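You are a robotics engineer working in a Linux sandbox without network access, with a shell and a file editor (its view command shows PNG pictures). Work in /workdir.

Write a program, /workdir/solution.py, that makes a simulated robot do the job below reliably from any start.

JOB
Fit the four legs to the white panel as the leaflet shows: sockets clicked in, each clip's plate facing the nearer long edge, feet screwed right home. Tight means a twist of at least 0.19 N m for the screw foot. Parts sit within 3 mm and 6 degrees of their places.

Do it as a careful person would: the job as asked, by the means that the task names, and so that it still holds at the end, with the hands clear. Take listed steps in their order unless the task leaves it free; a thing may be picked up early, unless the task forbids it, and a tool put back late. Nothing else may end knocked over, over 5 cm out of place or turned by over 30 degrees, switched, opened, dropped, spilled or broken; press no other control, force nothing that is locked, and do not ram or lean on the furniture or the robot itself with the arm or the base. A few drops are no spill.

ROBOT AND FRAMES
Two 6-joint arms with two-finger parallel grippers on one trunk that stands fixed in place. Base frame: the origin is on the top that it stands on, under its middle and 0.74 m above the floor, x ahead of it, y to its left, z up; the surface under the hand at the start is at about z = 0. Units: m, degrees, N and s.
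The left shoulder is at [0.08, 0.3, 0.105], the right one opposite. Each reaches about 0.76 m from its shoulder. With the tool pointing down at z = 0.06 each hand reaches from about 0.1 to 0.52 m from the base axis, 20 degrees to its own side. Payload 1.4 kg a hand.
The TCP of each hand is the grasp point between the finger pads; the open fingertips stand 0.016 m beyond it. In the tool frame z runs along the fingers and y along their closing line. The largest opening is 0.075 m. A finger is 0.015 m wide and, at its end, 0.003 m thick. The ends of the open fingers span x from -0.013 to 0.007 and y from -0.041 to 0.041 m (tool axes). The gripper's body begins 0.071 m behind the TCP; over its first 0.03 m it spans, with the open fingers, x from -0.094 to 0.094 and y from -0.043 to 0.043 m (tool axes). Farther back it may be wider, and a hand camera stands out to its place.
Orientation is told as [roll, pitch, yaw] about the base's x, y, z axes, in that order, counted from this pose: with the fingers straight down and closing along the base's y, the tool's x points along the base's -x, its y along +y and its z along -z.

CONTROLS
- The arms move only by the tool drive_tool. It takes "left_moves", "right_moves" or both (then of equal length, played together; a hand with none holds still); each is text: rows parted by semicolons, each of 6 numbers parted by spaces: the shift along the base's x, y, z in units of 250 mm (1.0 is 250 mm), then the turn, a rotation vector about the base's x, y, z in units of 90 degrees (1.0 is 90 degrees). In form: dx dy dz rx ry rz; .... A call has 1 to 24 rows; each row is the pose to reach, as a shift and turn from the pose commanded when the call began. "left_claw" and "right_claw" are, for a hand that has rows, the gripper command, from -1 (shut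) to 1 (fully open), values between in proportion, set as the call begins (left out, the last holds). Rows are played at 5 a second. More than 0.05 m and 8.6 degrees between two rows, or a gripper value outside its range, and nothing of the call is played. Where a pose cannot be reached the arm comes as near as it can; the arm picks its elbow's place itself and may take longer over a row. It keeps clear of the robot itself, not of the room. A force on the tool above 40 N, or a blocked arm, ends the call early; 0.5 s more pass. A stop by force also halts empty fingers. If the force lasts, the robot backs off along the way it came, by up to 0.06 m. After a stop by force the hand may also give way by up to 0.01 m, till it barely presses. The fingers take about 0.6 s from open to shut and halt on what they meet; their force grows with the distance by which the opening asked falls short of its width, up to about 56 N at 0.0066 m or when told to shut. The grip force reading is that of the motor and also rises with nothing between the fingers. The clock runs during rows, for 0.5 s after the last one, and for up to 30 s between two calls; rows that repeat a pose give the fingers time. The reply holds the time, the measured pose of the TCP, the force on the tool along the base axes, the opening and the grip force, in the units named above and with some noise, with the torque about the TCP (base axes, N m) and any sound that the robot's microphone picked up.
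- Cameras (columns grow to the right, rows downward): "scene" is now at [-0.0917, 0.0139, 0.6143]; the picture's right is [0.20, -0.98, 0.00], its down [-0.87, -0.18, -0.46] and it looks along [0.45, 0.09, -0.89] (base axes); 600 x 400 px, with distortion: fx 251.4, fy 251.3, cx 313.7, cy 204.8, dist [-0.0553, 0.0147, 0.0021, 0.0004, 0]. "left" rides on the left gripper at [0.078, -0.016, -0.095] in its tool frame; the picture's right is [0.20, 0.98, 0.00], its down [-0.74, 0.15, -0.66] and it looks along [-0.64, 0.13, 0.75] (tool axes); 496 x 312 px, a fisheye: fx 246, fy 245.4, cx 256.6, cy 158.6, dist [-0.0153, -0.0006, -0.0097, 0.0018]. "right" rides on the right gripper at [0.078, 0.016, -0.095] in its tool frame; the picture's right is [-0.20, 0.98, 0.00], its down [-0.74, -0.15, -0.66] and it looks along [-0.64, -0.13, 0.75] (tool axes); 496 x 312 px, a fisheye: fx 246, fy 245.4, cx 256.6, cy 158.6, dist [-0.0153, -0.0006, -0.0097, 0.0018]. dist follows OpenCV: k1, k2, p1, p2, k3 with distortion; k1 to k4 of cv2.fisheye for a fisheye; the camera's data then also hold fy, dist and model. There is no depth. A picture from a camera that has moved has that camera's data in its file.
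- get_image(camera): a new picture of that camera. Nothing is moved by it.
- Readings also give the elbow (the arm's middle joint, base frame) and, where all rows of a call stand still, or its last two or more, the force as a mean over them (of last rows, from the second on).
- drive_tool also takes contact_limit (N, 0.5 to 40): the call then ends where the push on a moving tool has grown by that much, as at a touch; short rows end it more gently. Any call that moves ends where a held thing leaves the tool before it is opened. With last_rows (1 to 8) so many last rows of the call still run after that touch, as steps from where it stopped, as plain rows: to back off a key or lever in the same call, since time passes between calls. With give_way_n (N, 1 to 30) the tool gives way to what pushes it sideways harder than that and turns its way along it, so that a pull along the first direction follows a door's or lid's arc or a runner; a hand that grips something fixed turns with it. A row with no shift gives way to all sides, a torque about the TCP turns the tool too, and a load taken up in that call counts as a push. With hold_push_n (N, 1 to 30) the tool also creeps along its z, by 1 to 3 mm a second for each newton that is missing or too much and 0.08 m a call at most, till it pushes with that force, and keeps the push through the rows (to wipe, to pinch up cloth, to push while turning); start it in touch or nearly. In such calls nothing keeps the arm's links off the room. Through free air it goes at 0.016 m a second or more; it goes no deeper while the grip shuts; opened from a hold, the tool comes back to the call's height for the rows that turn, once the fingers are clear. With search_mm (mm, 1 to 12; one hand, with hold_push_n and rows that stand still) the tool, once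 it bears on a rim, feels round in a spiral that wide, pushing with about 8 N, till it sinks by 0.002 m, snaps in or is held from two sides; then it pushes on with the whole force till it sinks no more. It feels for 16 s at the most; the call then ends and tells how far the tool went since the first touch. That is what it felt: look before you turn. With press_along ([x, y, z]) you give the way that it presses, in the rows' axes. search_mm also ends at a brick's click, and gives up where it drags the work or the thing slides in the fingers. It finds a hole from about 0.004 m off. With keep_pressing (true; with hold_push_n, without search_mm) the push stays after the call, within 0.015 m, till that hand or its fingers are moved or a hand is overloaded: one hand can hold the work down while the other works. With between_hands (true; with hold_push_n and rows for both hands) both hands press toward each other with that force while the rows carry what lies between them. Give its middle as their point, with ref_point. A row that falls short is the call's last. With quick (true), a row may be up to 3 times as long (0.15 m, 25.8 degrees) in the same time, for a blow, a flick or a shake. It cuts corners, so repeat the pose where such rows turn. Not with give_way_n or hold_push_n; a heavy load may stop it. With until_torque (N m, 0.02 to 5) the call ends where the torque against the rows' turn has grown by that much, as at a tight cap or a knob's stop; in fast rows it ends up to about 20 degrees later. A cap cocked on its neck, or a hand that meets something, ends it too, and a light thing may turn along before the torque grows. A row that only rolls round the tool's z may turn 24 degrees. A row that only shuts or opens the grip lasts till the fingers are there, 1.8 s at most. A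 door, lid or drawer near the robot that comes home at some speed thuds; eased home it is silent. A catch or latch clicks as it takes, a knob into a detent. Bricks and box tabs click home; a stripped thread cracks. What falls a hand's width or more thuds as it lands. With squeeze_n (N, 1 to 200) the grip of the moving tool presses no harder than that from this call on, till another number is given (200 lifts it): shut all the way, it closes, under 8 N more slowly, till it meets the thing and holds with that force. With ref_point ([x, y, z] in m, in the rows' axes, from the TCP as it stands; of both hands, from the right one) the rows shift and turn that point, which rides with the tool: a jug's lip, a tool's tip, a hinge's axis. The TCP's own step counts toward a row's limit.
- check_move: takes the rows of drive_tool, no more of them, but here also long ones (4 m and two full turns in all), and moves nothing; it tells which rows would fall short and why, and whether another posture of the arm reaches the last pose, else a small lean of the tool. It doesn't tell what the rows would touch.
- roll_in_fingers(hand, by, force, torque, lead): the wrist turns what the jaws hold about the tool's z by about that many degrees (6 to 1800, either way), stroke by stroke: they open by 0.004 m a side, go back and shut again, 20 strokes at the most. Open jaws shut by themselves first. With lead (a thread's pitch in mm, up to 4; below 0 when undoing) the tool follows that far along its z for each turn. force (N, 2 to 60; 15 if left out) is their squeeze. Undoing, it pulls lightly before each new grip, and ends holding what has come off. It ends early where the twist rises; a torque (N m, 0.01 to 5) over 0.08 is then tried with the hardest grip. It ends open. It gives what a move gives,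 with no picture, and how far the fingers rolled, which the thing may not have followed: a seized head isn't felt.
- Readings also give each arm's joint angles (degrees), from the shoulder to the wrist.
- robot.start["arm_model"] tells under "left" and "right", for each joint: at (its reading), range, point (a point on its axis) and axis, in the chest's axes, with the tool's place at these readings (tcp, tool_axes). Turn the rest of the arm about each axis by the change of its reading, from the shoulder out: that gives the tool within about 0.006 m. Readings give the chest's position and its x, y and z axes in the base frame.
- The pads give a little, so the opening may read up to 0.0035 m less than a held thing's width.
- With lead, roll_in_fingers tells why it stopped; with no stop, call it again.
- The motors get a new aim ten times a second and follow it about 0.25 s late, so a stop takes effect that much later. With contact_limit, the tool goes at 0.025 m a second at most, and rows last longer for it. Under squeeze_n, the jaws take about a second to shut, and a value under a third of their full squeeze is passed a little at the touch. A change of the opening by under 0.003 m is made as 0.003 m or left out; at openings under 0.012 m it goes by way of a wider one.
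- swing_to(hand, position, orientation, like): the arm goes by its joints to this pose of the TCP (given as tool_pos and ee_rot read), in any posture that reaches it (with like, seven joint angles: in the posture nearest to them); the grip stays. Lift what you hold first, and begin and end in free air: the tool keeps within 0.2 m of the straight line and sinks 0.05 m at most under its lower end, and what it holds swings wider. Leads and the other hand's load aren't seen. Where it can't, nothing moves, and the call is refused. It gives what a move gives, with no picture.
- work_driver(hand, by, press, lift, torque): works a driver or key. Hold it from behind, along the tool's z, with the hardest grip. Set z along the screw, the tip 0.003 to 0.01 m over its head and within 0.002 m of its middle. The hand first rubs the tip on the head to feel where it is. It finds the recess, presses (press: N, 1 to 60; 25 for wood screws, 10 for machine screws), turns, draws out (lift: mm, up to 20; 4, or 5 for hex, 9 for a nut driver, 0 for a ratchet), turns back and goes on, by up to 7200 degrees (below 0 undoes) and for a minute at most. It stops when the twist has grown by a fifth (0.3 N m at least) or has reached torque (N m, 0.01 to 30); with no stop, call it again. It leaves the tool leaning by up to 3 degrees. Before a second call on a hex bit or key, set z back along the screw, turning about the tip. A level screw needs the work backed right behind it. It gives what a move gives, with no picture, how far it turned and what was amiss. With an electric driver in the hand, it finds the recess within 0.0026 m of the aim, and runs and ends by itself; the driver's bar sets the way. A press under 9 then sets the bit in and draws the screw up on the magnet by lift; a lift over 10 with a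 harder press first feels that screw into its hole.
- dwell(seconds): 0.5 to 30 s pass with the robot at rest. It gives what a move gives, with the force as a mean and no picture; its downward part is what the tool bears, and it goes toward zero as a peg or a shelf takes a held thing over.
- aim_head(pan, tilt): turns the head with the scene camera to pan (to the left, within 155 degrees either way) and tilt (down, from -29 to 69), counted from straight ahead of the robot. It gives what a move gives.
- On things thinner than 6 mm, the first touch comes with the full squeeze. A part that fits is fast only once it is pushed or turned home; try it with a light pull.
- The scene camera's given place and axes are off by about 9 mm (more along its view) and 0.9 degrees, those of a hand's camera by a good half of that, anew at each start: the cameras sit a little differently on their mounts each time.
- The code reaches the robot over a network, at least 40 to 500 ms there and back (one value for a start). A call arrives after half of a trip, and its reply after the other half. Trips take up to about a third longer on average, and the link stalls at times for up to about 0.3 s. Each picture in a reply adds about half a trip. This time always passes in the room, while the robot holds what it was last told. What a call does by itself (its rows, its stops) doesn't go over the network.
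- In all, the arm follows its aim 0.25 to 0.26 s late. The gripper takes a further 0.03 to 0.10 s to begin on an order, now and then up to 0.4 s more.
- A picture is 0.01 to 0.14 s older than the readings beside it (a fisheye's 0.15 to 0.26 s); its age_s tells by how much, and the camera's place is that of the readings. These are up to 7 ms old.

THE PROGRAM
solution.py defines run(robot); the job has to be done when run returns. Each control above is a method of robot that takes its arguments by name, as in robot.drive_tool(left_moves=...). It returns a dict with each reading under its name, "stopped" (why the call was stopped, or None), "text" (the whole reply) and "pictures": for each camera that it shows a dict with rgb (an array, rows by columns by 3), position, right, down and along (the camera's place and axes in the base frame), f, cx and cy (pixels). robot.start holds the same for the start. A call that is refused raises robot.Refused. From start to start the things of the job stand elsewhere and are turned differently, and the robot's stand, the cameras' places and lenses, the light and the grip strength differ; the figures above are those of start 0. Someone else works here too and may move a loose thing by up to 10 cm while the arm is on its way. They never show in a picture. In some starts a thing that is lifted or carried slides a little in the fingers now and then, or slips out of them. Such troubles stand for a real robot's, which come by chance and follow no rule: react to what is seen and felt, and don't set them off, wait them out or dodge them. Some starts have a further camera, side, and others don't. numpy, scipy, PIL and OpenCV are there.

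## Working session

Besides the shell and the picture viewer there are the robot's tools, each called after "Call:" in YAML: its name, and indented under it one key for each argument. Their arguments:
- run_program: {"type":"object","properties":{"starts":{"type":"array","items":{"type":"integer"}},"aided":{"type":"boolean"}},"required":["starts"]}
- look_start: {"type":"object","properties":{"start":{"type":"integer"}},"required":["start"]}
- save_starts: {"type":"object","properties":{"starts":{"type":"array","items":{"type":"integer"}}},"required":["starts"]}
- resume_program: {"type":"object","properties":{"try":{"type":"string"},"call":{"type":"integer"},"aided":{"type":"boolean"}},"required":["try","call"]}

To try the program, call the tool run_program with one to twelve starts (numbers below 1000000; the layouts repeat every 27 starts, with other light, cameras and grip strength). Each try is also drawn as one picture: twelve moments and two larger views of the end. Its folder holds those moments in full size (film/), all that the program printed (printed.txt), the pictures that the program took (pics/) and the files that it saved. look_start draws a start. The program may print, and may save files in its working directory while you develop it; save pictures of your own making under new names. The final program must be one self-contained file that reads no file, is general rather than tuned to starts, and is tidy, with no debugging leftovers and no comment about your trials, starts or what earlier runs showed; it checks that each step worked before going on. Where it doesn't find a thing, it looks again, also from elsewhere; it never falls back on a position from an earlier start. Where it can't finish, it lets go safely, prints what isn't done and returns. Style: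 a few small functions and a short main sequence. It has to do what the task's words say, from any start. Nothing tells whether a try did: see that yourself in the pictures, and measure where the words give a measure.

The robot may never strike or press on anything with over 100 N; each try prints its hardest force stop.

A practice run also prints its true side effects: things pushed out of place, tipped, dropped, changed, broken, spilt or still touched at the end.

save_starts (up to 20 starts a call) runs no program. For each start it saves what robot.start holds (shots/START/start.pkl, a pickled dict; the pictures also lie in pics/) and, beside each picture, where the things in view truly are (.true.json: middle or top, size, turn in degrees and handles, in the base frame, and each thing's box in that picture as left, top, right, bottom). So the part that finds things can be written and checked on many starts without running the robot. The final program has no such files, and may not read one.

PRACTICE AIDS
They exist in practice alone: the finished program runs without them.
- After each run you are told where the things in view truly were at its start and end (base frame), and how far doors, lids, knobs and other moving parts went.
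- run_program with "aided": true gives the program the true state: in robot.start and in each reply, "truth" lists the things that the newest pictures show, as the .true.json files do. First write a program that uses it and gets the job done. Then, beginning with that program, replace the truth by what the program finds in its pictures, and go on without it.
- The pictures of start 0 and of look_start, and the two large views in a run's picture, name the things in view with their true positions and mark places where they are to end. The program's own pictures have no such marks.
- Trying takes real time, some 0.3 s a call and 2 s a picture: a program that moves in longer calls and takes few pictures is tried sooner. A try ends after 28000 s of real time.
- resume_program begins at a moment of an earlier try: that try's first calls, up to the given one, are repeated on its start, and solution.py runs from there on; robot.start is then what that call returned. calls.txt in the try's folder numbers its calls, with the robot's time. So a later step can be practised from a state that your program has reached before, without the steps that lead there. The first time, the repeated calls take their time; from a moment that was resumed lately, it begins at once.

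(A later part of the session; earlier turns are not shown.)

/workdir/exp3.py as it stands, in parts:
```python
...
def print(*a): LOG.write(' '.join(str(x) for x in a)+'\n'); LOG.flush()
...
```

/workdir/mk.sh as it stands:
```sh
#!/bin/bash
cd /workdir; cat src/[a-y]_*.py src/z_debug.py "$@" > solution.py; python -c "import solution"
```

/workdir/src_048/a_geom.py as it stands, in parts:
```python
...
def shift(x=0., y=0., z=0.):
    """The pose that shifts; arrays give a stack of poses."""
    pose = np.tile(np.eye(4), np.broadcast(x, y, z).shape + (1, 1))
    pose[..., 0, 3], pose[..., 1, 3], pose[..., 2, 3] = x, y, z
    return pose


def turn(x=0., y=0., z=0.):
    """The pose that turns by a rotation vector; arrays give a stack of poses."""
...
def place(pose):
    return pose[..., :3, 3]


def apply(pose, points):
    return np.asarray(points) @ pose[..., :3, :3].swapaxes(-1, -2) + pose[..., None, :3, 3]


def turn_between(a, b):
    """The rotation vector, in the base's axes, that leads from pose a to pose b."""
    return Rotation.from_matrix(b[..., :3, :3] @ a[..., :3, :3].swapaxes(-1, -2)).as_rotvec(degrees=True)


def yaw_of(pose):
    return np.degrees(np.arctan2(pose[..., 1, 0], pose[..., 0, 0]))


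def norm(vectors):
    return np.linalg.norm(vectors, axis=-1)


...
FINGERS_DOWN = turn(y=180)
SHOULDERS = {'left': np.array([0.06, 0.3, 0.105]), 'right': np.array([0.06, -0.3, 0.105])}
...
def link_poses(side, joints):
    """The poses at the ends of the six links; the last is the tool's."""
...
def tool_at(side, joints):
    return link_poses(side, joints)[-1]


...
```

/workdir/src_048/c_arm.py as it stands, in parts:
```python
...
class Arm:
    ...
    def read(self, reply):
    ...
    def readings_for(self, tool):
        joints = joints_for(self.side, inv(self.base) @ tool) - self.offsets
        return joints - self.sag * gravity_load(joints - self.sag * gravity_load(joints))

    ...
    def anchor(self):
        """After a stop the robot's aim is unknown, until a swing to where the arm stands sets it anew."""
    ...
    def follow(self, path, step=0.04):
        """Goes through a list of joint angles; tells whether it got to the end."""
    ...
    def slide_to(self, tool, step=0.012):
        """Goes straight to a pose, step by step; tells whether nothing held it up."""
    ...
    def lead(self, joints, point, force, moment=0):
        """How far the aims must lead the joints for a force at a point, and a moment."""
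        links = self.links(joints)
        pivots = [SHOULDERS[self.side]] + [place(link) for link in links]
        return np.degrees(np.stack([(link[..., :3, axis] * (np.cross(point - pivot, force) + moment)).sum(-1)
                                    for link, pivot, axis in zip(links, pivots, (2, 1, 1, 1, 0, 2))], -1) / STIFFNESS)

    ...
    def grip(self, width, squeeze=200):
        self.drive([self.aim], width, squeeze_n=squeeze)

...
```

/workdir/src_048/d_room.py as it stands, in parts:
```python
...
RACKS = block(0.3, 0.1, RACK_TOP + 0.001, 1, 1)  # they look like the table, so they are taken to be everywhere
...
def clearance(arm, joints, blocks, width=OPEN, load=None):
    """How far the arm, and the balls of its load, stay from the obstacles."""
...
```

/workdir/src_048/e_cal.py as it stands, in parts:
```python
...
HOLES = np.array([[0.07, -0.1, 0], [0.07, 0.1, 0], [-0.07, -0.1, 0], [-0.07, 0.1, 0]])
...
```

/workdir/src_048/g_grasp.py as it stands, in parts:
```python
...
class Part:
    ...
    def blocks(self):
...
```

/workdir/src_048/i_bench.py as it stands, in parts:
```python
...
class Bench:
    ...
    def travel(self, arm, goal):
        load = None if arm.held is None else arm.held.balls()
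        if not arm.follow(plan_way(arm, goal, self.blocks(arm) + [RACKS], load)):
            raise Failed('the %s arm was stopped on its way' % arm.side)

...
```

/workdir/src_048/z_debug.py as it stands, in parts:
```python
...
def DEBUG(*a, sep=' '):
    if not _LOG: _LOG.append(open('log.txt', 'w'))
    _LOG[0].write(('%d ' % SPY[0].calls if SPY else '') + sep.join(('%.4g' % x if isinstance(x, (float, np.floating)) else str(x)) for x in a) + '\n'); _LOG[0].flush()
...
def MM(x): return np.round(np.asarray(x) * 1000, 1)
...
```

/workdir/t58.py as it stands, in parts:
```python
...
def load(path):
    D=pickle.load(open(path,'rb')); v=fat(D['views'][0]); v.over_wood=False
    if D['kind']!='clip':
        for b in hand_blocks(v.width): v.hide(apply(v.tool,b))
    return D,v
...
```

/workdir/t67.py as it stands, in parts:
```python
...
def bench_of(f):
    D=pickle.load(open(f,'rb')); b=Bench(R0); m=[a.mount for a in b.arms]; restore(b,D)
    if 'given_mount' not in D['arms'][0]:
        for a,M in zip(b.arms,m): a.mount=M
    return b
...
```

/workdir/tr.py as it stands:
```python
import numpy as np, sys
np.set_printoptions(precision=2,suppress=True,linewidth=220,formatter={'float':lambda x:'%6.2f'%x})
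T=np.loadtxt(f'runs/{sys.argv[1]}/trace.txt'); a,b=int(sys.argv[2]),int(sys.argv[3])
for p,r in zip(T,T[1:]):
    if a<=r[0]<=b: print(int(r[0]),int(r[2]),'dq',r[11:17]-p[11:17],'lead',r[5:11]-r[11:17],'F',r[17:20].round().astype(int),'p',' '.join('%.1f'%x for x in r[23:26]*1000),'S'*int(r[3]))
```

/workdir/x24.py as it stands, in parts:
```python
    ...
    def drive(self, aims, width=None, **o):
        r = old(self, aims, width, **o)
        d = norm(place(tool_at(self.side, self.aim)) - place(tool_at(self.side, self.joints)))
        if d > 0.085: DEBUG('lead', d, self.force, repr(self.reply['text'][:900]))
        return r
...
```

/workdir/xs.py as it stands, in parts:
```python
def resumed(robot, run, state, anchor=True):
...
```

```bash
cd /workdir && grep -n CHECKPOINT runs/048_start344/log.txt | head -3; python tr.py 048_start336 335 343 | cut -c1-170; python tr.py 048_start336 352 359 | cut -c1-170
cat > x25.py <<'EOF'
@guarded
def run(robot):
    bench = resumed(robot, '048', STATE)
    arm = bench.arms[0]
    arm.grip(0.0)
    for lean, spot, still in (0, (0.09, -0.13), 0), (0, (0.09, -0.13), 4), (25, (0.0, 0.0), 0), (25, (0, 0), 4), (40, (0, 0), 0):
        p = apply(bench.panel, [[*spot, 0]])[0]
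        bearing = np.degrees(np.arctan2(*(p - SHOULDERS['left'])[1::-1]))
        tool = shift(*p) @ turn(z=bearing) @ turn(y=-lean) @ FINGERS_DOWN @ shift(z=-0.017)
        bench.travel(arm, arm.readings_for(shift(z=0.04) @ tool))
        arm.slide_to(shift(z=-0.003) @ tool, 0.004)
        out = []
        for force in np.arange(10, 38, 1.5):
            aim = arm.joints + arm.lead(arm.joints, place(arm.tool @ shift(z=0.016)), [0, 0, -force])
            ok = arm.follow([aim], 0.008)
            if ok and still: ok = arm.drive([aim] * still)
            d = norm(place(tool_at('left', aim)) - place(tool_at('left', arm.joints)))
            if d > 0.085: out.append('%.3f/%.0f' % (d, norm(arm.force)))
            if not ok or norm(arm.force) < 0.4 * force and force > 20:
                out.append('stop' if not ok else 'silent')
                break
        DEBUG('lean', lean, 'still', still, (aim - arm.joints).round(), *out)
        arm.anchor()
        arm.slide_to(shift(z=0.04) @ tool)
EOF
```

```text
37:159 CHECKPOINT
60:209 CHECKPOINT
83:258 CHECKPOINT
335 1 dq [  0.21   0.11   0.46  -0.66   0.06   0.15] lead [  0.14   0.41   0.27  -0.28   0.02   0.03] F [0 0 1] p 401.0 155.3 53.6 
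336 1 dq [  0.07   0.05   0.04  -0.31   0.01   0.00] lead [  0.25   0.67   0.54  -0.34   0.01   0.03] F [ 0 -1  1] p 402.0 155.4 53.6 
337 7 dq [  0.11   0.10   0.09   0.23  -0.05  -0.05] lead [ -0.14   2.50   2.44   6.59  -1.54   0.03] F [2 0 9] p 401.0 156.5 52.1 
338 6 dq [  0.01   0.25  -0.15   0.71  -0.18   0.04] lead [ -0.06   4.41   4.66  11.41  -2.69  -0.05] F [ 1  0 16] p 399.1 157.6 50.1 
339 5 dq [  0.04   0.63   0.34   0.18  -0.12   0.05] lead [ -0.10   5.54   5.61  15.48  -3.69  -0.02] F [ 3 -1 20] p 396.5 159.2 44.0 
340 5 dq [ -0.01  -0.38  -0.15  -3.07   0.93  -0.13] lead [ -0.07   8.00   7.45  21.79  -5.70   0.23] F [0 0 0] p 407.3 153.1 52.8 S
342 12 dq [ -0.16   0.19  -0.07   1.03  -0.45   0.08] lead [  0.15   3.76   3.74   9.91  -1.90  -0.02] F [ 0  0 14] p 404.6 155.2 50.3 
343 9 dq [ -0.10  -0.25   0.10  -0.78   0.16  -0.15] lead [  0.09   1.04   0.65   2.84  -0.63   0.13] F [1 0 5] p 406.7 154.1 52.6 
352 7 dq [ -0.14   0.15  -0.07   0.33  -0.66  -0.02] lead [  0.12   2.44   2.58   6.49  -0.83  -0.06] F [ 0 -1 10] p 401.2 157.9 51.8 
353 6 dq [ -0.10  -0.00   0.34   0.18  -0.39   0.12] lead [  0.06   4.66   4.18  11.94  -2.12  -0.28] F [ 2  0 18] p 399.1 159.2 49.4 
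354 5 dq [  0.09   0.54   0.38   0.12  -0.12  -0.02] lead [ -0.15   5.62   5.60  15.77  -3.09  -0.22] F [ 2  1 22] p 396.3 160.5 43.7 
355 5 dq [ -0.07   0.03   0.04   0.17  -0.23  -0.00] lead [ -0.01   7.59   7.29  18.89  -3.86  -0.18] F [ 1 -1 29] p 395.7 161.4 42.9 
356 2 dq [  0.03  -0.01   0.07   0.02  -0.07  -0.04] lead [ -0.12   8.36   7.97  20.76  -4.24  -0.22] F [ 1  0 31] p 395.4 161.7 42.5 
357 2 dq [  0.07  -0.32  -0.10  -4.23   1.04  -0.17] lead [ -0.16   9.43   8.85  26.82  -5.75  -0.09] F [0 0 1] p 409.8 153.9 52.9 S
359 15 dq [ -0.03   0.08   0.31   0.87  -0.47   0.14] lead [  0.05   4.64   4.38  12.42  -2.01  -0.34] F [ 1  0 17] p 405.8 156.4 49.0 
```

```bash
cd /workdir && sed -i 's/STATE/159/' x25.py && ./mk.sh xs.py x25.py
```

```text
(no output)
```

Call:
resume_program:
  try: "048_start344"
  call: 159
  aided: true

```text
start 344: the program ran to its end; ended at 219 s after 1 calls; force stops 0; side effects: none; picture: runs/050_start344/film.png
truly, at the start (base frame, m): leg tube middle [0.216, 0.331, 0.048], turned -8.0 degrees; plinth clip middle [0.259, -0.095, 0.035], turned -90.0 degrees; leg tube middle [0.411, 0.411, 0.048], turned 6.0 degrees; plinth clip middle [0.259, -0.17, 0.035], turned -90.0 degrees; leg tube middle [0.335, 0.713, 0.048], turned 110.0 degrees; plinth clip middle [0.259, -0.245, 0.035], turned -90.0 degrees; leg tube middle [0.411, 0.645, 0.048], turned -113.0 degrees; plinth clip middle [0.321, -0.307, 0.035], turned 180.0 degrees; leg socket middle [0.307, 0.351, 0.033], turned 130.0 degrees; screw foot middle [0.371, -0.016, 0.019], turned 99.0 degrees; leg socket middle [0.171, 0.469, 0.02], turned -106.0 degrees; screw foot middle [0.223, -0.388, 0.019], turned -67.0 degrees; leg socket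 middle [0.17, 0.579, 0.02], turned 116.0 degrees; screw foot middle [0.429, -0.342, 0.019], turned 52.0 degrees; leg socket middle [0.232, 0.682, 0.021], turned -176.0 degrees; screw foot middle [0.151, -0.107, 0.019], turned -12.0 degrees
truly, at the end (base frame, m): leg tube middle [0.216, 0.331, 0.048], turned -8.0 degrees; plinth clip middle [0.259, -0.095, 0.035], turned -90.0 degrees; leg tube middle [0.411, 0.411, 0.048], turned 6.0 degrees; plinth clip middle [0.259, -0.17, 0.035], turned -90.0 degrees; leg tube middle [0.335, 0.713, 0.048], turned 110.0 degrees; plinth clip middle [0.259, -0.245, 0.035], turned -90.0 degrees; leg tube middle [0.411, 0.645, 0.048], turned -113.0 degrees; plinth clip middle [0.321, -0.307, 0.035], turned 180.0 degrees; leg socket middle [0.307, 0.351, 0.033], turned 130.0 degrees; screw foot middle [0.371, -0.016, 0.019], turned 99.0 degrees; leg socket middle [0.171, 0.469, 0.02], turned -106.0 degrees; screw foot middle [0.223, -0.388, 0.019], turned -67.0 degrees; screw foot middle [0.429, -0.342, 0.019], turned 52.0 degrees; screw foot middle [0.151, -0.107, 0.019], turned -12.0 degrees; leaflet middle [0.642, 0.156, 0.133], turned -107.0 degrees
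CRASH Failed('no free way for the left arm')
```

```bash
cd /workdir && cut -c1-400 runs/050_start344/log.txt | tail -20
```

```text
160 CRASH Traceback (most recent call last):
  File "solution.py", line 1701, in run
    try: f(robot)
         ~^^^^^^^
  File "solution.py", line 1713, in run
    bench.travel(arm, arm.readings_for(shift(z=0.04) @ tool))
    ~~~~~~~~~~~~^^^^^^^^^^^^^^^^^^^^^^^^^^^^^^^^^^^^^^^^^^^^^
  File "solution.py", line 1001, in travel
    if not arm.follow(plan_way(arm, goal, self.blocks(arm) + [RACKS], load)):
                      ~~~~~~~~^^^^^^^^^^^^^^^^^^^^^^^^^^^^^^^^^^^^^^^^^^^^^
  File "solution.py", line 466, in plan_way
    raise Failed('no free way for the %s arm' % arm.side)
<run_path>.Failed: no free way for the left arm
```

```bash
cd /workdir && cat t67.py | head -20; cat > t84.py <<'EOF'
from t67 import *
bench = bench_of('runs/048_start344/state_159.pkl'); arm = bench.arms[0]
for lean, spot in (0, (0.09, -0.13)), (10, (0.09, -0.13)), (15, (0.07, -0.06)), (25, (0, 0)), (40, (0, 0)):
    p = apply(bench.panel, [[*spot, 0]])[0]
    bearing = np.degrees(np.arctan2(*(p - SHOULDERS['left'])[1::-1]))
    tool = shift(*p) @ turn(z=bearing) @ turn(y=-lean) @ FINGERS_DOWN @ shift(z=-0.017)
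    q = arm.readings_for(shift(z=0.04) @ tool)
    print(lean, p.round(3), q.round(), clearance(arm, q, bench.blocks(arm) + [RACKS], 0))
EOF
python t84.py
```

```text
from t60 import *
import glob, sys
from multiprocessing import Pool
def bench_of(f):
    D=pickle.load(open(f,'rb')); b=Bench(R0); m=[a.mount for a in b.arms]; restore(b,D)
    if 'given_mount' not in D['arms'][0]:
        for a,M in zip(b.arms,m): a.mount=M
    return b
def trial(args):
    f,kind,seed=args; b=bench_of(f); rng=np.random.default_rng(seed)
    keep=[p for p in b.loose if p.kind==kind]; keep=keep[seed%len(keep)]
    for k in KINDS[:KINDS.index(kind)+1]:
        for leg in range(4):
            if k!=kind or leg!=seed//4%4: b.legs[leg][k]=Part(k,seat_of(b,k,leg))
        b.loose=[p for p in b.loose if p.kind!=k]
    for _ in range(100):
        c=keep.middle+circle(rng.uniform(.05,.1),count=360)[rng.integers(360)]; c[2]={'foot':.019,'tube':.016}[kind]
        p=Part(kind,shift(*c)@turn(*circle(TIPPED[kind],count=360)[rng.integers(360)])@shift(z=-HEIGHT[kind]/2))
        if gaps(p.balls()[:,:3]*[1,1,0]+[0,0,.015],b.blocks(b.arms[0])[:len(b.fixed)]+[e for q in b.parts() for e in q.blocks()]+STANDS).min()>0.0149 and gaps(c*[1,1,0]+[0,0,.04],STANDS)>0.025: break
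    b.loose.append(p); log=[]; S.DEBUG=lambda *a,**k: log.append(a)
0 [0.427 0.023 0.018] [nan nan nan nan nan nan] nan
10 [0.427 0.023 0.018] [-39.  45.  52.  71.  -2.   2.] 0.028151855140924456
15 [0.405 0.093 0.018] [-33.  24.  86.  53.  -2.   2.] 0.029042371794581412
25 [0.334 0.151 0.018] [-30.  -5. 122.  37.  -2.   2.] 0.02808187274634838
40 [0.334 0.151 0.018] [-30. -18. 138.  18.  -2.   2.] 0.02673067270219326
```

```bash
cd /workdir && sed -i 's/in (0, (0.09, -0.13), 0), (0, (0.09, -0.13), 4), (25, (0.0, 0.0), 0), (25, (0, 0), 4), (40, (0, 0), 0):/in XX:/; s/in 0, (0.09, -0.13), 0.*:$/in XX:/' x25.py && sed -i 's/for lean, spot, still in .*/for lean, spot, still in (12, (0.09, -0.13), 0), (12, (0.09, -0.13), 5), (25, (0, 0), 0), (25, (0, 0), 5):/' x25.py && ./mk.sh xs.py x25.py && sed -n 6,8p x25.py
```

```text
    for lean, spot, still in (12, (0.09, -0.13), 0), (12, (0.09, -0.13), 5), (25, (0, 0), 0), (25, (0, 0), 5):
        p = apply(bench.panel, [[*spot, 0]])[0]
        bearing = np.degrees(np.arctan2(*(p - SHOULDERS['left'])[1::-1]))
```

Call:
resume_program:
  try: "048_start344"
  call: 159
  aided: true

```text
start 344: the program ran to its end; ended at 392 s after 167 calls; force stops 1, the hardest at 40 N; side effects: none; picture: runs/051_start344/film.png
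truly, at the start (base frame, m): leg tube middle [0.216, 0.331, 0.048], turned -8.0 degrees; plinth clip middle [0.259, -0.095, 0.035], turned -90.0 degrees; leg tube middle [0.411, 0.411, 0.048], turned 6.0 degrees; plinth clip middle [0.259, -0.17, 0.035], turned -90.0 degrees; leg tube middle [0.335, 0.713, 0.048], turned 110.0 degrees; plinth clip middle [0.259, -0.245, 0.035], turned -90.0 degrees; leg tube middle [0.411, 0.645, 0.048], turned -113.0 degrees; plinth clip middle [0.321, -0.307, 0.035], turned 180.0 degrees; leg socket middle [0.307, 0.351, 0.033], turned 130.0 degrees; screw foot middle [0.371, -0.016, 0.019], turned 99.0 degrees; leg socket middle [0.171, 0.469, 0.02], turned -106.0 degrees; screw foot middle [0.223, -0.388, 0.019], turned -67.0 degrees; leg socket middle [0.17, 0.579, 0.02], turned 116.0 degrees; screw foot middle [0.429, -0.342, 0.019], turned 52.0 degrees; leg socket middle [0.232, 0.682, 0.021], turned -176.0 degrees; screw foot middle [0.151, -0.107, 0.019], turned -12.0 degrees
truly, at the end (base frame, m): leg tube middle [0.216, 0.331, 0.048], turned -8.0 degrees; plinth clip middle [0.259, -0.095, 0.035], turned -90.0 degrees; leg tube middle [0.411, 0.411, 0.048], turned 6.0 degrees; plinth clip middle [0.259, -0.17, 0.035], turned -90.0 degrees; leg tube middle [0.335, 0.713, 0.048], turned 110.0 degrees; plinth clip middle [0.259, -0.245, 0.035], turned -90.0 degrees; leg tube middle [0.411, 0.645, 0.048], turned -113.0 degrees; plinth clip middle [0.321, -0.307, 0.035], turned 180.0 degrees; leg socket middle [0.307, 0.351, 0.033], turned 130.0 degrees; screw foot middle [0.371, -0.016, 0.019], turned 99.0 degrees; leg socket middle [0.171, 0.469, 0.02], turned -106.0 degrees; screw foot middle [0.223, -0.388,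 0.019], turned -67.0 degrees; leg socket middle [0.17, 0.579, 0.02], turned 116.0 degrees; screw foot middle [0.429, -0.342, 0.019], turned 52.0 degrees; leg socket middle [0.232, 0.682, 0.021], turned -176.0 degrees; screw foot middle [0.151, -0.107, 0.019], turned -12.0 degrees
```

```bash
cd /workdir && cut -c1-400 runs/051_start344/log.txt | tail -20
```

```text
190 !! drive_tool stopped in row 1 (left hand): the arm was blocked (hand on something outside); the commanded pose is now the measured one
191 lean 12 still 0 [-0. 12.  7.  0.  0.  0.] 0.085/24 0.090/25 0.095/28 0.097/27 0.104/32 0.109/32 0.127/1 stop
240 !! drive_tool stopped in row 1 (left hand): the arm was blocked (hand on something outside); the commanded pose is now the measured one
241 lean 12 still 5 [-0. 11.  7.  1.  0. -0.] 0.087/25 0.093/27 0.096/27 0.100/28 0.107/31 0.124/2 stop
277 lean 25 still 0 [ 0.  7.  8. 12. -0.  0.] 0.086/23 0.091/23 0.096/25 0.101/27 0.106/28 0.110/31 0.115/32 0.120/34 0.125/35 0.130/36
320 !! drive_tool stopped in row 1 (left hand): the force on the tool passed its limit at 40 N (the readings are from after the stop); the commanded pose is now the measured one
321 lean 25 still 5 [-0.  7.  7. 10.  3. -1.] 0.088/34 0.092/35 0.096/37 0.098/38 0.119/2 stop
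```

```bash
cd /workdir && grep -h '!! drive_tool stopped' runs/048_start336/log.txt runs/048_start345/log.txt runs/048_start348/log.txt runs/048_start349/log.txt | cut -c1-150
cat > t85.py <<'EOF'
from off import *
import glob,sys
rows=[]
for d in sorted(glob.glob('runs/048_start*'))+['runs/049_start344','runs/051_start344']+glob.glob('runs/04[4-7]_start*'):
    try: T=np.loadtxt(d+'/trace.txt')
    except Exception: continue
    if T.ndim<2: continue
    A=tool_at('left',T[:,5:11]); Q=tool_at('left',T[:,11:17]); F=norm(T[:,17:20]); L=T[:,5:11]-T[:,11:17]
    D=place(A)-place(Q)
    ok=np.array([i for i in range(1,len(T)-1) if F[i]>22 and not T[i,3]])
    if len(ok): print(d[5:],'kept max joint leads',abs(L[ok]).max(0).round(1),'dz %.4f'%abs(D[ok,2]).max(), 'd %.4f'%norm(D[ok]).max())
    for i in range(1,len(T)-1):
        if norm(D[i])>0.08 and F[i]<12:
            l=T[i,5:11]-T[i-1,11:17]; dd=place(A[i])-place(Q[i-1])
            print('     drop',int(T[i,0]),'stop' if T[i,3] else 'silent','rows',int(T[i,2]),'cmd-prev',l.round(1),MM(dd).round(),'prev',L[i-1].round(1),MM(D[i-1]).round(), 'F %.0f'%F[i-1])
EOF
python t85.py | cut -c1-220 | grep -v "^04[4-7].*d 0.0[0-8]" | head -60
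```

```text
340 !! drive_tool stopped in row 5 (left hand): the arm was blocked; the commanded pose is now the measured one
357 !! drive_tool stopped in row 2 (left hand): the arm was blocked; the commanded pose is now the measured one
416 !! drive_tool stopped in row 2 (left hand): the arm was blocked; the commanded pose is now the measured one
490 !! drive_tool stopped in row 5 (left hand): the arm was blocked; the commanded pose is now the measured one heard: snap
352 !! drive_tool stopped in row 5 (left hand): the arm was blocked; the commanded pose is now the measured one
1539 !! drive_tool stopped in row 1 (right hand): the arm was blocked; the commanded pose is now the measured one
1634 !! drive_tool stopped in row 16 (right hand): the arm was blocked; the commanded pose is now the measured one
1741 !! drive_tool stopped in row 15 (right hand): the arm was blocked; the commanded pose is now the measured one
1844 !! drive_tool stopped in row 16 (right hand): the arm was blocked; the commanded pose is now the measured one
1573 !! drive_tool stopped in row 1 (left hand): the arm was blocked; the commanded pose is now the measured one
048_start324 kept max joint leads [0.1 5.7 4.9 3.1 0.7 0.2] dz 0.0420 d 0.0666
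048_start325 kept max joint leads [ 1.7  8.6  7.9 12.3 11.6  4.9] dz 0.0763 d 0.1140
048_start328 kept max joint leads [ 1.7  9.   8.1 12.  12.   4.7] dz 0.0759 d 0.1132
048_start336 kept max joint leads [ 1.9  9.2  8.9 22.6 10.4  4.5] dz 0.0807 d 0.1872
     drop 340 stop rows 5 cmd-prev [-0.1  7.6  7.3 18.7 -4.8  0.1] [-128.   55.  -75.] prev [-0.1  5.5  5.6 15.5 -3.7 -0. ] [-101.   42.  -64.] F 21
     drop 357 stop rows 2 cmd-prev [-0.1  9.1  8.8 22.6 -4.7 -0.3] [-157.   65.  -78.] prev [-0.1  8.4  8.  20.8 -4.2 -0.2] [-143.   59.  -76.] F 31
     drop 416 stop rows 2 cmd-prev [-0.1  8.4  8.1 20.9 -4.  -0.4] [-144.   60.  -77.] prev [ 0.   7.4  7.6 18.8 -3.5 -0.4] [-131.   54.  -75.] F 31
     drop 490 stop rows 5 cmd-prev [-0.1  7.7  7.3 19.6 -4.  -0.3] [-135.   56.  -76.] prev [-0.1  5.4  5.7 16.2 -3.  -0.3] [-106.   43.  -64.] F 23
048_start339 kept max joint leads [ 1.6  8.2  8.2 11.9 12.4  4.3] dz 0.0791 d 0.1147
048_start343 kept max joint leads [ 1.8  8.9  7.8 10.1  8.1  3.7] dz 0.0829 d 0.0974
048_start344 kept max joint leads [ 1.9 10.6  6.7 17.   9.5  4.9] dz 0.0970 d 0.1571
     drop 1383 silent rows 1 cmd-prev [ 1.6 11.2  3.6 -0.4 -7.4  9.1] [  8.  42. -97.] prev [ 1.3 10.6  4.5 -1.  -8.6  4.9] [  5.  42. -97.] F 33
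     drop 1385 silent rows 9 cmd-prev [-2.7  2.5 19.2  3.3 -5.9  2.6] [-81.  54. -99.] prev [ 1.3 11.7  5.2 -1.4 -9.4  6.2] [   7.   44. -108.] F 5
     drop 1386 silent rows 9 cmd-prev [-0.3 -0.7  2.9 -1.9 -1.6  2.1] [ 0.  5. -9.] prev [-0.4  8.7 10.4  9.1 -3.7  2.3] [ -66.   57. -101.] F 10
     drop 1387 silent rows 1 cmd-prev [ 1.2  3.5 10.5 -1.6 -7.8  5.9] [  6.  40. -86.] prev [ 1.2  3.5 10.5 -1.6 -7.8  5.9] [  6.  40. -86.] F 3
     drop 1388 silent rows 7 cmd-prev [ -2.7   2.6  11.1  -3.2 -27.4 -37.9] [  5.  35. -82.] prev [ 1.1  3.9 10.5 -1.1 -7.9  5.9] [  5.  40. -90.] F 1
     drop 1389 silent rows 3 cmd-prev [13.2 12.5 16.2  3.3 12.9  6.4] [ -12.   91. -183.] prev [6.7 6.3 8.1 1.6 6.5 3.2] [  6.  41. -99.] F 1
     drop 1390 silent rows 2 cmd-prev [ 7.  16.9 -3.7 -1.  -2.   9.9] [ 51.  43. -97.] prev [ 6.7 11.6  4.7  0.8  4.5  6.6] [   2.   46. -101.] F 1
     drop 1391 silent rows 1 cmd-prev [ 6.2 11.5  1.8  2.   3.   4.2] [  9.  44. -96.] prev [ 6.2 11.5  1.8  2.   3.   4.2] [  9.  44. -96.] F 2
     drop 1392 silent rows 11 cmd-prev [0. 0. 0. 0. 0. 0.] [0. 0. 0.] prev [ 6.1 11.5  1.9  2.2  3.1  4.1] [  8.  44. -97.] F 3
     drop 1393 silent rows 1 cmd-prev [6.2 4.1 8.5 1.8 5.6 2.1] [  4.  42. -89.] prev [6.2 4.1 8.5 1.8 5.6 2.1] [  4.  42. -89.] F 1
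     drop 1394 silent rows 2 cmd-prev [ 6.3  5.  -4.1  4.5  5.8  2.1] [ 25.  26. -26.] prev [6.3 4.  8.6 1.8 5.8 2.1] [  4.  43. -90.] F 1
     drop 1395 silent rows 2 cmd-prev [ 6.  -2.3 22.5  5.7  6.5 -0.6] [ -32.   67. -138.] prev [ 6.   0.6 13.2  2.3  6.2  1.6] [  3.  43. -98.] F 5
     drop 1396 silent rows 3 cmd-prev [ 7.4  5.9 -5.8  3.3  7.5  4.9] [ 36.  24. -21.] prev [ 6.8  2.1 12.2  1.2  6.8  2.4] [  1.  46. -95.] F 3
     drop 1397 silent rows 1 cmd-prev [ 6.8 -3.  19.3 -0.3  6.9  1.9] [  6.  46. -97.] prev [ 6.8 -3.  19.3 -0.3  6.9  1.9] [  6.  46. -97.] F 3
     drop 1398 silent rows 20 cmd-prev [-25.9 -45.   64.3  21.8  19.3 106. ] [-263.  112. -130.] prev [ 6.7 -3.1 19.2 -0.3  7.   2. ] [  5.  45. -96.] F 1
048_start345 kept max joint leads [ 1.9  9.1  8.9 22.5 12.3  5.1] dz 0.0741 d 0.1858
     drop 352 stop rows 5 cmd-prev [-0.1  7.5  7.3 19.5 -7.8 -0.1] [-122.   77.  -72.] prev [-0.1  5.8  5.3 16.1 -6.1 -0.2] [-94.  59. -62.] F 22
048_start346 kept max joint leads [1.1 9.5 7.5 9.7 9.1 4.1] dz 0.0828 d 0.0984
048_start347 kept max joint leads [ 1.7 10.2  6.4  7.8  9.2  3.6] dz 0.0979 d 0.1055
     drop 1249 silent rows 1 cmd-prev [ 1.5 10.4  5.6 -0.1 -4.7  7.7] [ -6.  41. -98.] prev [ 1.2 10.1  5.5 -0.3 -6.   3.6] [ -6.  39. -96.] F 32
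     drop 1250 silent rows 1 cmd-prev [ 1.2 13.4  7.6  1.2 -6.5  8.5] [ -18.   53. -127.] prev [ 0.9 11.4  6.5 -0.4 -7.2  4.3] [  -7.   42. -110.] F 5
     drop 1251 silent rows 1 cmd-prev [ 1.  13.3  7.7  0.8 -7.4  8.9] [ -15.   53. -126.] prev [ 0.7 13.   8.1  0.6 -8.6  4.7] [ -18.   52. -126.] F 7
     drop 1252 silent rows 1 cmd-prev [ 0.5 12.7  8.4 -0.1 -8.7  9. ] [ -14.   52. -126.] prev [ 0.2 12.4  8.9 -0.3 -9.9  4.8] [ -17.   52. -126.] F 8
     drop 1254 silent rows 8 cmd-prev [-4.2  0.9 21.7  1.8 -6.8  1.3] [ -89.   52. -100.] prev [ -0.2  11.6  10.1  -1.6 -11.1   4.8] [ -16.   51. -126.] F 7
     drop 1255 silent rows 9 cmd-prev [-1.4 -1.7  4.7 -5.9 -2.9  1.8] [ 5. -4. -8.] prev [-1.8  7.7 12.6  5.7 -3.9  1.5] [ -66.   48. -104.] F 9
     drop 1256 silent rows 1 cmd-prev [-0.5  1.3 13.9 -3.1 -9.3  4.7] [ -5.  37. -89.] prev [-0.5  1.3 13.9 -3.1 -9.3  4.7] [ -5.  37. -89.] F 3
     drop 1257 silent rows 7 cmd-prev [ -4.3   2.2  11.1  -0.5 -29.1 -39.3] [ -5.  32. -80.] prev [-0.5  1.3 13.9 -3.  -9.7  4.6] [ -5.  38. -89.] F 1
     drop 1258 silent rows 3 cmd-prev [ 9.3  9.8 19.1  4.1  9.   3.3] [ -33.   85. -180.] prev [4.7 4.9 9.6 2.1 4.5 1.7] [ -5.  38. -98.] F 4
     drop 1259 silent rows 2 cmd-prev [ 6.3 14.5 -2.3 -3.2 -0.7  6.2] [ 49.  27. -86.] prev [ 5.3  9.7  7.6 -0.6  3.9  3.9] [  -7.   40. -101.] F 2
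     drop 1260 silent rows 1 cmd-prev [ 4.9 10.   3.5  2.3  2.9  2.4] [  1.  37. -96.] prev [ 4.9 10.   3.5  2.3  2.9  2.4] [  1.  37. -96.] F 3
     drop 1261 silent rows 11 cmd-prev [0. 0. 0. 0. 0. 0.] [0. 0. 0.] prev [4.7 9.6 4.1 2.2 3.  2.2] [ -1.  38. -96.] F 1
     drop 1262 silent rows 1 cmd-prev [4.3 2.5 9.7 3.  4.1 0.4] [ -7.  38. -90.] prev [4.3 2.5 9.7 3.  4.1 0.4] [ -7.  38. -90.] F 2
     drop 1263 silent rows 2 cmd-prev [ 4.3  3.9 -4.3  6.4  4.2  0.3] [ 12.  22. -21.] prev [4.3 2.8 9.5 3.6 4.2 0.3] [ -7.  38. -92.] F 2
     drop 1264 silent rows 2 cmd-prev [ 4.5 -4.9 26.8  6.   5.  -0.5] [ -41.   66. -148.] prev [ 4.4 -1.7 15.4  3.2  4.6 -0.1] [ -7.  39. -97.] F 5
     drop 1265 silent rows 3 cmd-prev [ 6.   3.9 -7.1  4.5  5.4  2.2] [26. 24. -0.] prev [ 5.2  0.3 13.5  2.2  5.   1.1] [ -9.  44. -93.] F 4
     drop 1266 silent rows 1 cmd-prev [ 5.2 -7.7 26.1 -1.7  5.3  0.2] [ -3.  42. -96.] prev [ 5.2 -7.7 26.1 -1.7  5.3  0.2] [ -3.  42. -96.] F 4
     drop 1267 silent rows 22 cmd-prev [-26.3 -49.   74.8  20.2  22.1 114.1] [-275.  114. -158.] prev [ 5.1 -7.9 25.6 -1.5  5.3  0.1] [ -5.  42. -93.] F 3
048_start348 kept max joint leads [ 2.2 10.   7.2  9.4 11.5  4.7] dz 0.1022 d 0.1124
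     drop 1539 stop rows 1 cmd-prev [-1.5  9.4  7.1 -2.3 10.6  1.4] [   7.  -47. -105.] prev [-1.8  9.7  6.  -2.   9.2 -2.7] [  11.  -46. -102.] F 31
     drop 1634 stop rows 16 cmd-prev [-4.3 19.1 -8.3  8.1  5.9 -3.6] [  28.  -47. -108.] prev [0.1 7.5 5.3 8.7 1.9 0.1] [-43. -43. -81.] F 24
     drop 1741 stop rows 15 cmd-prev [-4.3 19.1 -8.3  8.1  5.9 -3.6] [  28.  -47. -108.] prev [0.  7.2 5.7 8.2 2.  0.2] [-42. -43. -80.] F 23
     drop 1844 stop rows 16 cmd-prev [-4.3 19.1 -8.3  8.1  5.9 -3.6] [  27.  -47. -109.] prev [0.2 6.9 6.1 8.1 2.  0.1] [-44. -43. -81.] F 24
     drop 1953 silent rows 1 cmd-prev [-1.7  9.6  6.4 -1.9 10.   1.2] [   8.  -47. -103.] prev [-2.  10.   5.3 -1.4  8.7 -3. ] [  12.  -46. -102.] F 32
     drop 1955 silent rows 1 cmd-prev [-2.4 15.5  5.5  2.9 10.1  2.4] [  -7.  -64. -139.] prev [-2.7 15.8  5.   3.2  8.9 -1.7] [  -5.  -64. -140.] F 12
     drop 1956 silent rows 1 cmd-prev [-2.8 16.   4.7  3.9  8.9  1.9] [  -7.  -65. -139.] prev [-3.1 16.2  4.3  4.   7.7 -2.2] [  -5.  -65. -139.] F 11
     drop 1957 silent rows 1 cmd-prev [-3.2 16.5  3.9  4.7  7.6  2.2] [  -8.  -64. -139.] prev [-3.5 16.6  3.8  4.7  6.4 -1.8] [  -6.  -65. -139.] F 11
     drop 1958 silent rows 1 cmd-prev [-3.7 17.   3.1  5.4  6.1  1.8] [  -7.  -64. -138.] prev [-4.1 17.   3.1  5.3  4.9 -2.3] [  -6.  -66. -139.] F 11
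     drop 1959 silent rows 1 cmd-prev [-4.2 17.3  2.5  5.9  4.9  1.9] [  -7.  -64. -138.] prev [-4.5 17.1  2.8  5.7  3.6 -2.1] [  -6.  -66. -139.] F 11
     drop 1960 silent rows 1 cmd-prev [-4.5 17.6  1.9  6.1  3.8  2.2] [  -6.  -62. -138.] prev [-4.8 17.4  2.4  5.8  2.5 -1.9] [  -5.  -64. -138.] F 7
```

```bash
cd /workdir && cat > t86.py <<'EOF'
from off import *
import glob,sys,re
for d in sorted(sum([glob.glob('runs/%s_start*'%r) for r in sys.argv[1:]],[])):
    try: T=np.loadtxt(d+'/trace.txt'); log=open(d+'/log.txt').read().split('\n')
    except Exception: continue
    if T.ndim<2: continue
    out=[]
    for k,l in enumerate(log):
        if 'heard: snap' in l and 'push' in log[k+1]:
            c=int(l.split()[0]); i=np.searchsorted(T[:,0],c); side='left' if T[i,1]>0 else 'right'
            r=norm(T[i,23:25]-SHOULDERS[side][:2]); L=T[i,5:11]-T[i-1,11:17]
            out.append('%s r%.2f F%s (%.0f) sh%.1f w%.0f'%(side[0],r,log[k+1].split()[2],norm(T[i-1,17:20]),L[1],L[3]))
    if out: print(d[5:],' | '.join(out))
EOF
python t86.py 048 044 038 | cut -c1-200; cat > t87.py <<'EOF'
from off import *
import glob,json
R=[]
for f in sorted(glob.glob('runs/0[34]*_start*/cal.pkl')):
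    D=pickle.load(open(f,'rb')); P=D['rough']; s=int(f.split('start')[1].split('/')[0].split('_')[0])%27
    h=apply(P,HOLES); R.append((s,*[min(norm(p[:2]-SHOULDERS[k][:2]) for k in SHOULDERS) for p in h[:2]],*place(P)[:2],yaw_of(P)))
for s in range(27):
    r=[x for x in R if x[0]==s]
    if r: print(np.round(r[-1],3),end=' ')
    if s%3==2: print()
EOF
python t87.py
```

```text
044_start300 l r0.22 F24 (15) sh3.5 w-1 | l r0.26 F24 (16) sh4.2 w-1 | l r0.35 F24 (16) sh5.8 w5 | l r0.38 F30 (21) sh7.8 w18
044_start302 l r0.31 F24 (15) sh4.9 w-1 | l r0.18 F24 (15) sh2.8 w-1 | l r0.33 F30 (22) sh6.8 w-1 | l r0.41 F30 (20) sh8.4 w9
044_start303 l r0.20 F30 (19) sh3.8 w-1 | l r0.31 F33 (25) sh6.9 w-2 | l r0.32 F30 (20) sh6.7 w17 | l r0.41 F24 (16) sh6.8 w17
044_start305 l r0.21 F30 (20) sh4.1 w2 | l r0.32 F30 (23) sh6.5 w3 | l r0.35 F30 (21) sh7.1 w-1 | l r0.42 F24 (16) sh6.6 w0
044_start306 l r0.19 F30 (18) sh3.8 w-1 | l r0.31 F30 (19) sh6.3 w-0 | l r0.33 F30 (22) sh6.7 w-1 | l r0.40 F24 (15) sh6.7 w16
044_start307 l r0.31 F30 (21) sh6.2 w-1 | l r0.33 F24 (15) sh5.4 w-1 | l r0.18 F30 (22) sh3.5 w-1 | l r0.42 F24 (17) sh6.9 w-1
044_start308 l r0.32 F30 (21) sh6.5 w-1 | l r0.21 F30 (21) sh4.1 w-5 | l r0.42 F30 (21) sh8.7 w3 | l r0.34 F24 (17) sh5.2 w-7
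044_start310 l r0.21 F24 (14) sh3.3 w-1 | l r0.25 F30 (18) sh5.1 w-1 | l r0.35 F30 (22) sh7.1 w1 | l r0.37 F24 (16) sh6.1 w11
044_start311 l r0.20 F30 (20) sh4.0 w-1 | l r0.32 F24 (15) sh5.2 w-1 | l r0.34 F30 (20) sh6.9 w-2 | l r0.42 F18 (7) sh5.1 w-0
044_start312 l r0.25 F30 (20) sh4.9 w-1 | l r0.29 F30 (21) sh5.8 w-1 | l r0.35 F30 (21) sh7.1 w-1 | l r0.15 F24 (14) sh2.2 w-5
044_start313 l r0.20 F33 (25) sh4.1 w-2 | l r0.32 F18 (7) sh3.8 w-0 | l r0.33 F30 (21) sh6.8 w-1 | l r0.42 F30 (22) sh8.5 w-1
044_start315 l r0.21 F24 (15) sh3.3 w-1 | l r0.28 F30 (21) sh5.8 w2 | l r0.35 F24 (15) sh5.7 w-1 | l r0.39 F24 (17) sh6.6 w8
048_start324 l r0.21 F30 (18) sh4.3 w-1 | l r0.32 F30 (21) sh6.5 w3 | l r0.36 F24 (16) sh5.8 w-1
048_start325 l r0.25 F30 (22) sh5.0 w-2 | l r0.30 F24 (15) sh4.8 w-1 | l r0.36 F18 (8) sh4.4 w-1 | l r0.15 F30 (21) sh2.9 w2
048_start328 l r0.26 F30 (22) sh5.2 w-1 | l r0.31 F24 (17) sh5.0 w3 | l r0.36 F24 (17) sh6.0 w3 | l r0.16 F30 (20) sh3.2 w2
048_start336 l r0.22 F24 (15) sh3.4 w-0 | l r0.26 F24 (15) sh4.1 w-1 | l r0.34 F30 (22) sh7.1 w10 | l r0.37 F30 (23) sh7.7 w20
048_start339 l r0.25 F24 (12) sh3.9 w-0 | l r0.29 F30 (22) sh5.8 w-1 | l r0.35 F30 (23) sh7.1 w-1 | l r0.15 F24 (16) sh2.2 w-4
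048_start343 l r0.20 F24 (14) sh3.1 w-1 | l r0.24 F30 (22) sh4.8 w-1 | l r0.34 F24 (15) sh5.1 w-7 | l r0.35 F24 (14) sh5.9 w15
048_start344 l r0.20 F30 (18) sh4.0 w-1 | l r0.32 F30 (21) sh6.5 w-1 | l r0.34 F24 (15) sh5.6 w-1 | l r0.41 F30 (21) sh8.6 w17
048_start345 l r0.26 F24 (17) sh4.3 w-1 | l r0.31 F24 (18) sh5.1 w-1 | l r0.17 F30 (18) sh3.3 w-1 | l r0.36 F30 (21) sh7.5 w19
048_start346 l r0.20 F24 (14) sh3.0 w-1 | l r0.24 F24 (16) sh3.8 w-1 | l r0.33 F24 (15) sh5.4 w-1 | l r0.35 F24 (14) sh5.8 w11
048_start347 l r0.20 F33 (24) sh4.2 w-2 | l r0.32 F24 (15) sh5.1 w-1 | l r0.34 F30 (23) sh6.8 w-1 | l r0.42 F18 (9) sh5.1 w-3
048_start348 l r0.22 F30 (20) sh4.3 w-1 | l r0.35 F24 (16) sh5.7 w-1 | l r0.35 F30 (21) sh7.1 w-5 | l r0.44 F24 (15) sh7.3 w13
048_start349 l r0.20 F24 (13) sh3.0 w-1 | l r0.31 F24 (14) sh5.0 w-0 | l r0.33 F24 (14) sh5.4 w-1 | l r0.41 F30 (20) sh8.4 w-1
[0.    0.418 0.335 0.32  0.144 0.   ] [1.    0.354 0.302 0.292 0.216 0.   ] 
[3.    0.362 0.334 0.32  0.252 0.   ] [4.    0.363 0.298 0.288 0.192 0.   ] [5.    0.414 0.308 0.28  0.096 0.   ] 
[6.    0.414 0.337 0.324 0.156 0.   ] [8.    0.425 0.346 0.332 0.148 0.   ] 
[9.    0.415 0.34  0.328 0.16  0.   ] [10.     0.423  0.314  0.288  0.1    0.   ] [11.     0.416  0.344  0.332  0.164  0.   ] 
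[12.     0.375  0.351  0.336  0.256  0.   ] [13.     0.376  0.35   0.336  0.252  0.   ] [14.     0.42   0.335  0.32   0.14   0.   ] 
[15.     0.362  0.302  0.292  0.2    0.   ] [16.     0.438  0.362  0.348  0.148  0.   ] 
[18.     0.387  0.326  0.316  0.192  0.   ] [19.     0.371  0.341  0.328  0.248  0.   ] [20.     0.428  0.338  0.32   0.128  0.   ] 
[21.     0.351  0.294  0.284  0.208  0.   ] [22.     0.363  0.333  0.32   0.248  0.   ] [23.     0.421  0.339  0.324  0.144  0.   ] 
[24.     0.443  0.344  0.32   0.104  0.   ] [25.     0.418  0.338  0.324  0.148  0.   ] 
```

```bash
cd /workdir && cat > t88.py <<'EOF'
from off import *
import glob,sys
kept=[];stop=[]
for d in sorted(glob.glob('runs/048_start*'))+['runs/049_start344','runs/051_start344']:
    T=np.loadtxt(d+'/trace.txt'); F=norm(T[:,17:20]); D=norm(place(tool_at('left',T[:,5:11]))-place(tool_at('left',T[:,11:17])))
    bad=False
    for i in range(1,len(T)):
        if D[i]<0.02: bad=False
        if bad: continue
        if F[i]>20 and not T[i,3]: kept.append((d[5:]+':%d'%T[i,0],T[i,5:11],T[i,11:17]))
        elif F[i]<12 and D[i]>0.08 and F[i-1]>19:
            bad=True
            if T[i,2]<8 and T[i,0]!=320: stop.append((d[5:]+':%d'%T[i,0],T[i,5:11],T[i-1,11:17]))
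def feats(a,q):
    A=link_poses('left',a); Q=link_poses('left',q)
    f={}
    for name,k in ('elbow',1),('j4',2),('j5',3),('tcp',5): f[name]=norm(place(A[k])-place(Q[k]))*1000
    f['tcpz']=abs(place(A[5])-place(Q[5]))[...,2]*1000
    f['rot']=norm(turn_between(A[5],Q[5])); L=abs(a-q)
    for j in range(1,6): f['q%d'%(j+1)]=L[...,j]
    f['sum23']=L[...,1]+L[...,2]
    return f
K=feats(np.array([k[1] for k in kept]),np.array([k[2] for k in kept])); S_=feats(np.array([k[1] for k in stop]),np.array([k[2] for k in stop]))
print([s[0][-8:] for s in stop])
for n in K: print(n,'kept top',np.sort(K[n])[::-1][[0,1,2,4,8,16,32]].round(1),'stops',S_[n].round(1))
EOF
python t88.py
```

```text
['t336:340', 't336:357', 't336:416', 't336:490', '344:1383', 't345:352', '347:1249', '348:1539', '348:1953', '349:1573', '344:1379', 't344:190', 't344:240']
elbow kept top [49.  48.7 48.3 47.4 46.8 46.1 44.8] stops [35.1 41.9 38.7 35.4 51.6 34.3 47.8 43.7 44.7 47.6 50.4 48.5 45.9]
j4 kept top [106.5 106.1 104.7 103.3 102.6 101.3  99.1] stops [ 60.2  71.   65.8  59.4 103.5  57.1 102.8 108.2 107.1 103.4 105.3 107.8 102.7]
j5 kept top [105.2 105.  104.  103.2 101.5  99.9  98.7] stops [ 82.3  96.4  89.9  84.  101.1  80.3 101.9 107.3 106.  102.5 103.5 108.6 104. ]
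tcp kept top [187.2 186.2 185.8 184.5 183.7 172.8 158.9] stops [158.5 187.  174.1 164.3 105.6 160.8 106.5 115.1 113.5 110.2 107.6 114.4 111.7]
tcpz kept top [102.2 101.8  98.8  98.4  97.7  96.4  94.7] stops [ 75.1  78.2  77.1  75.8  96.6  71.7  98.1 104.8 103.1 101.2  98.8  98.4  94.4]
rot kept top [41.2 41.1 40.8 40.8 40.5 37.6 34.2] stops [33.9 40.8 37.6 34.9 17.  35.1 17.9 18.3 17.9 17.5 17.3 17.1 17.3]
q2 kept top [10.6 10.6 10.5 10.3 10.1 10.   9.7] stops [ 7.6  9.1  8.4  7.7 11.2  7.5 10.4  9.4  9.6 10.3 10.9 10.5 10. ]
q3 kept top [8.9 8.9 8.8 8.8 8.7 8.1 7.9] stops [7.3 8.8 8.1 7.3 3.6 7.3 5.6 7.1 6.4 5.9 4.7 6.2 6.1]
q4 kept top [22.6 22.5 22.5 22.2 22.  20.8 18.8] stops [18.7 22.6 20.9 19.6  0.4 19.5  0.1  2.3  1.9  0.3  0.5  0.4  1.2]
q5 kept top [15.6 12.4 12.4 12.1 11.9 11.6 11. ] stops [ 4.8  4.7  4.   4.   7.4  7.8  4.7 10.6 10.   5.8  6.3  0.   0.1]
q6 kept top [5.1 4.9 4.9 4.8 4.7 4.7 4.4] stops [0.1 0.3 0.4 0.3 9.1 0.1 7.7 1.4 1.2 8.3 8.7 0.  0.1]
sum23 kept top [17.9 17.8 17.8 17.7 17.7 16.3 16.1] stops [14.9 17.9 16.4 15.  14.7 14.8 16.  16.5 16.  16.2 15.6 16.7 16.1]
```

```bash
cd /workdir && python - <<'EOF'
s=open('x25.py').read()
s=s.replace("(12, (0.09, -0.13), 0), (12, (0.09, -0.13), 5), (25, (0, 0), 0), (25, (0, 0), 5)","(20, (0.09, -0.13), 3), (26, (0.09, -0.13), 3), (32, (0.09, -0.13), 3), (38, (0.09, -0.13), 3), (36, (0, 0), 3)")
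s=s.replace("if d > 0.085: out.append('%.3f/%.0f' % (d, norm(arm.force)))","A, Q = link_poses('left', aim), link_poses('left', before if not ok else arm.joints)\n            if d > 0.095: out.append('[F%.0f tcp%.0f z%.0f j4 %.0f rot%.0f q2 %.1f]' % (norm(arm.force), norm(place(A[5]) - place(Q[5])) * 1000, (place(A[5]) - place(Q[5]))[2] * 1000, norm(place(A[2]) - place(Q[2])) * 1000, norm(turn_between(A[5], Q[5])), aim[1] - (before if not ok else arm.joints)[1]))")
s=s.replace("            ok = arm.follow","            before = arm.joints\n            ok = arm.follow").replace("*out)","*out[-4:])").replace("np.arange(10, 38, 1.5)","np.r_[10, 16, np.arange(22, 37, 1.2)]")
open('x25.py','w').write(s)
EOF
./mk.sh xs.py x25.py
```

```text
(no output)
```

Call:
resume_program:
  try: "048_start344"
  call: 159
  aided: true

```text
start 344: the program ran to its end; ended at 413 s after 184 calls; force stops 0; side effects: none; picture: runs/052_start344/film.png
truly, at the start (base frame, m): leg tube middle [0.216, 0.331, 0.048], turned -8.0 degrees; plinth clip middle [0.259, -0.095, 0.035], turned -90.0 degrees; leg tube middle [0.411, 0.411, 0.048], turned 6.0 degrees; plinth clip middle [0.259, -0.17, 0.035], turned -90.0 degrees; leg tube middle [0.335, 0.713, 0.048], turned 110.0 degrees; plinth clip middle [0.259, -0.245, 0.035], turned -90.0 degrees; leg tube middle [0.411, 0.645, 0.048], turned -113.0 degrees; plinth clip middle [0.321, -0.307, 0.035], turned 180.0 degrees; leg socket middle [0.307, 0.351, 0.033], turned 130.0 degrees; screw foot middle [0.371, -0.016, 0.019], turned 99.0 degrees; leg socket middle [0.171, 0.469, 0.02], turned -106.0 degrees; screw foot middle [0.223, -0.388, 0.019], turned -67.0 degrees; leg socket middle [0.17, 0.579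, 0.02], turned 116.0 degrees; screw foot middle [0.429, -0.342, 0.019], turned 52.0 degrees; leg socket middle [0.232, 0.682, 0.021], turned -176.0 degrees; screw foot middle [0.151, -0.107, 0.019], turned -12.0 degrees
truly, at the end (base frame, m): leg tube middle [0.216, 0.331, 0.048], turned -8.0 degrees; plinth clip middle [0.259, -0.095, 0.035], turned -90.0 degrees; leg tube middle [0.411, 0.411, 0.048], turned 6.0 degrees; plinth clip middle [0.259, -0.17, 0.035], turned -90.0 degrees; leg tube middle [0.335, 0.713, 0.048], turned 110.0 degrees; plinth clip middle [0.259, -0.245, 0.035], turned -90.0 degrees; leg tube middle [0.411, 0.645, 0.048], turned -113.0 degrees; plinth clip middle [0.321, -0.307, 0.035], turned 180.0 degrees; leg socket middle [0.307, 0.351, 0.033], turned 130.0 degrees; screw foot middle [0.371, -0.016, 0.019], turned 99.0 degrees; leg socket middle [0.171, 0.469, 0.02], turned -106.0 degrees; screw foot middle [0.223, -0.388, 0.019], turned -67.0 degrees; leg socket middle [0.17, 0.579, 0.02], turned 116.0 degrees; screw foot middle [0.429, -0.342, 0.019], turned 52.0 degrees; leg socket middle [0.232, 0.682, 0.021], turned -176.0 degrees; screw foot middle [0.151, -0.107, 0.019], turned -12.0 degrees
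```

```bash
cd /workdir && cut -c1-300 runs/052_start344/log.txt | tail -20
```

```text
197 lean 20 still 3 [-0. 11.  8.  8.  0. -0.] [F29 tcp122 z-88 j4 91 rot22 q2 9.4] [F30 tcp126 z-91 j4 95 rot23 q2 9.7] [F3 tcp146 z-106 j4 108 rot26 q2 10.9] silent
237 lean 26 still 3 [-0. 11.  8. 13.  0. -0.] [F31 tcp139 z-91 j4 88 rot27 q2 9.5] [F31 tcp144 z-93 j4 91 rot28 q2 9.7] [F3 tcp165 z-107 j4 102 rot32 q2 11.1] silent
278 !! drive_tool stopped in row 1 (left hand): the arm was blocked (hand on something outside); the commanded pose is now the measured one
279 lean 32 still 3 [-0. 11.  9. 17.  1. -0.] [F30 tcp163 z-96 j4 86 rot32 q2 9.7] [F33 tcp169 z-98 j4 90 rot33 q2 10.0] [F2 tcp174 z-100 j4 93 rot34 q2 10.4] stop
303 !! drive_tool stopped in row 2 (left hand): the arm was blocked (hand on something outside); the commanded pose is now the measured one
304 lean 38 still 3 [-0.  8.  6. 17.  1. -0.] [F17 tcp103 z-69 j4 42 rot20 q2 4.8] [F21 tcp136 z-84 j4 56 rot27 q2 6.6] [F1 tcp146 z-89 j4 61 rot28 q2 7.2] stop
337 !! drive_tool  left hand out of reach, approached as far as the arm can: row 1 (row 1: the arm would meet the robot's body; short by 0.005 m and 1.0 degrees)
338 lean 36 still 3 [-0.  7.  8. 20.  2. -1.] [F29 tcp142 z-65 j4 42 rot30 q2 5.6] [F32 tcp147 z-66 j4 44 rot31 q2 5.9] [F7 tcp153 z-67 j4 45 rot32 q2 6.1] stop
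```

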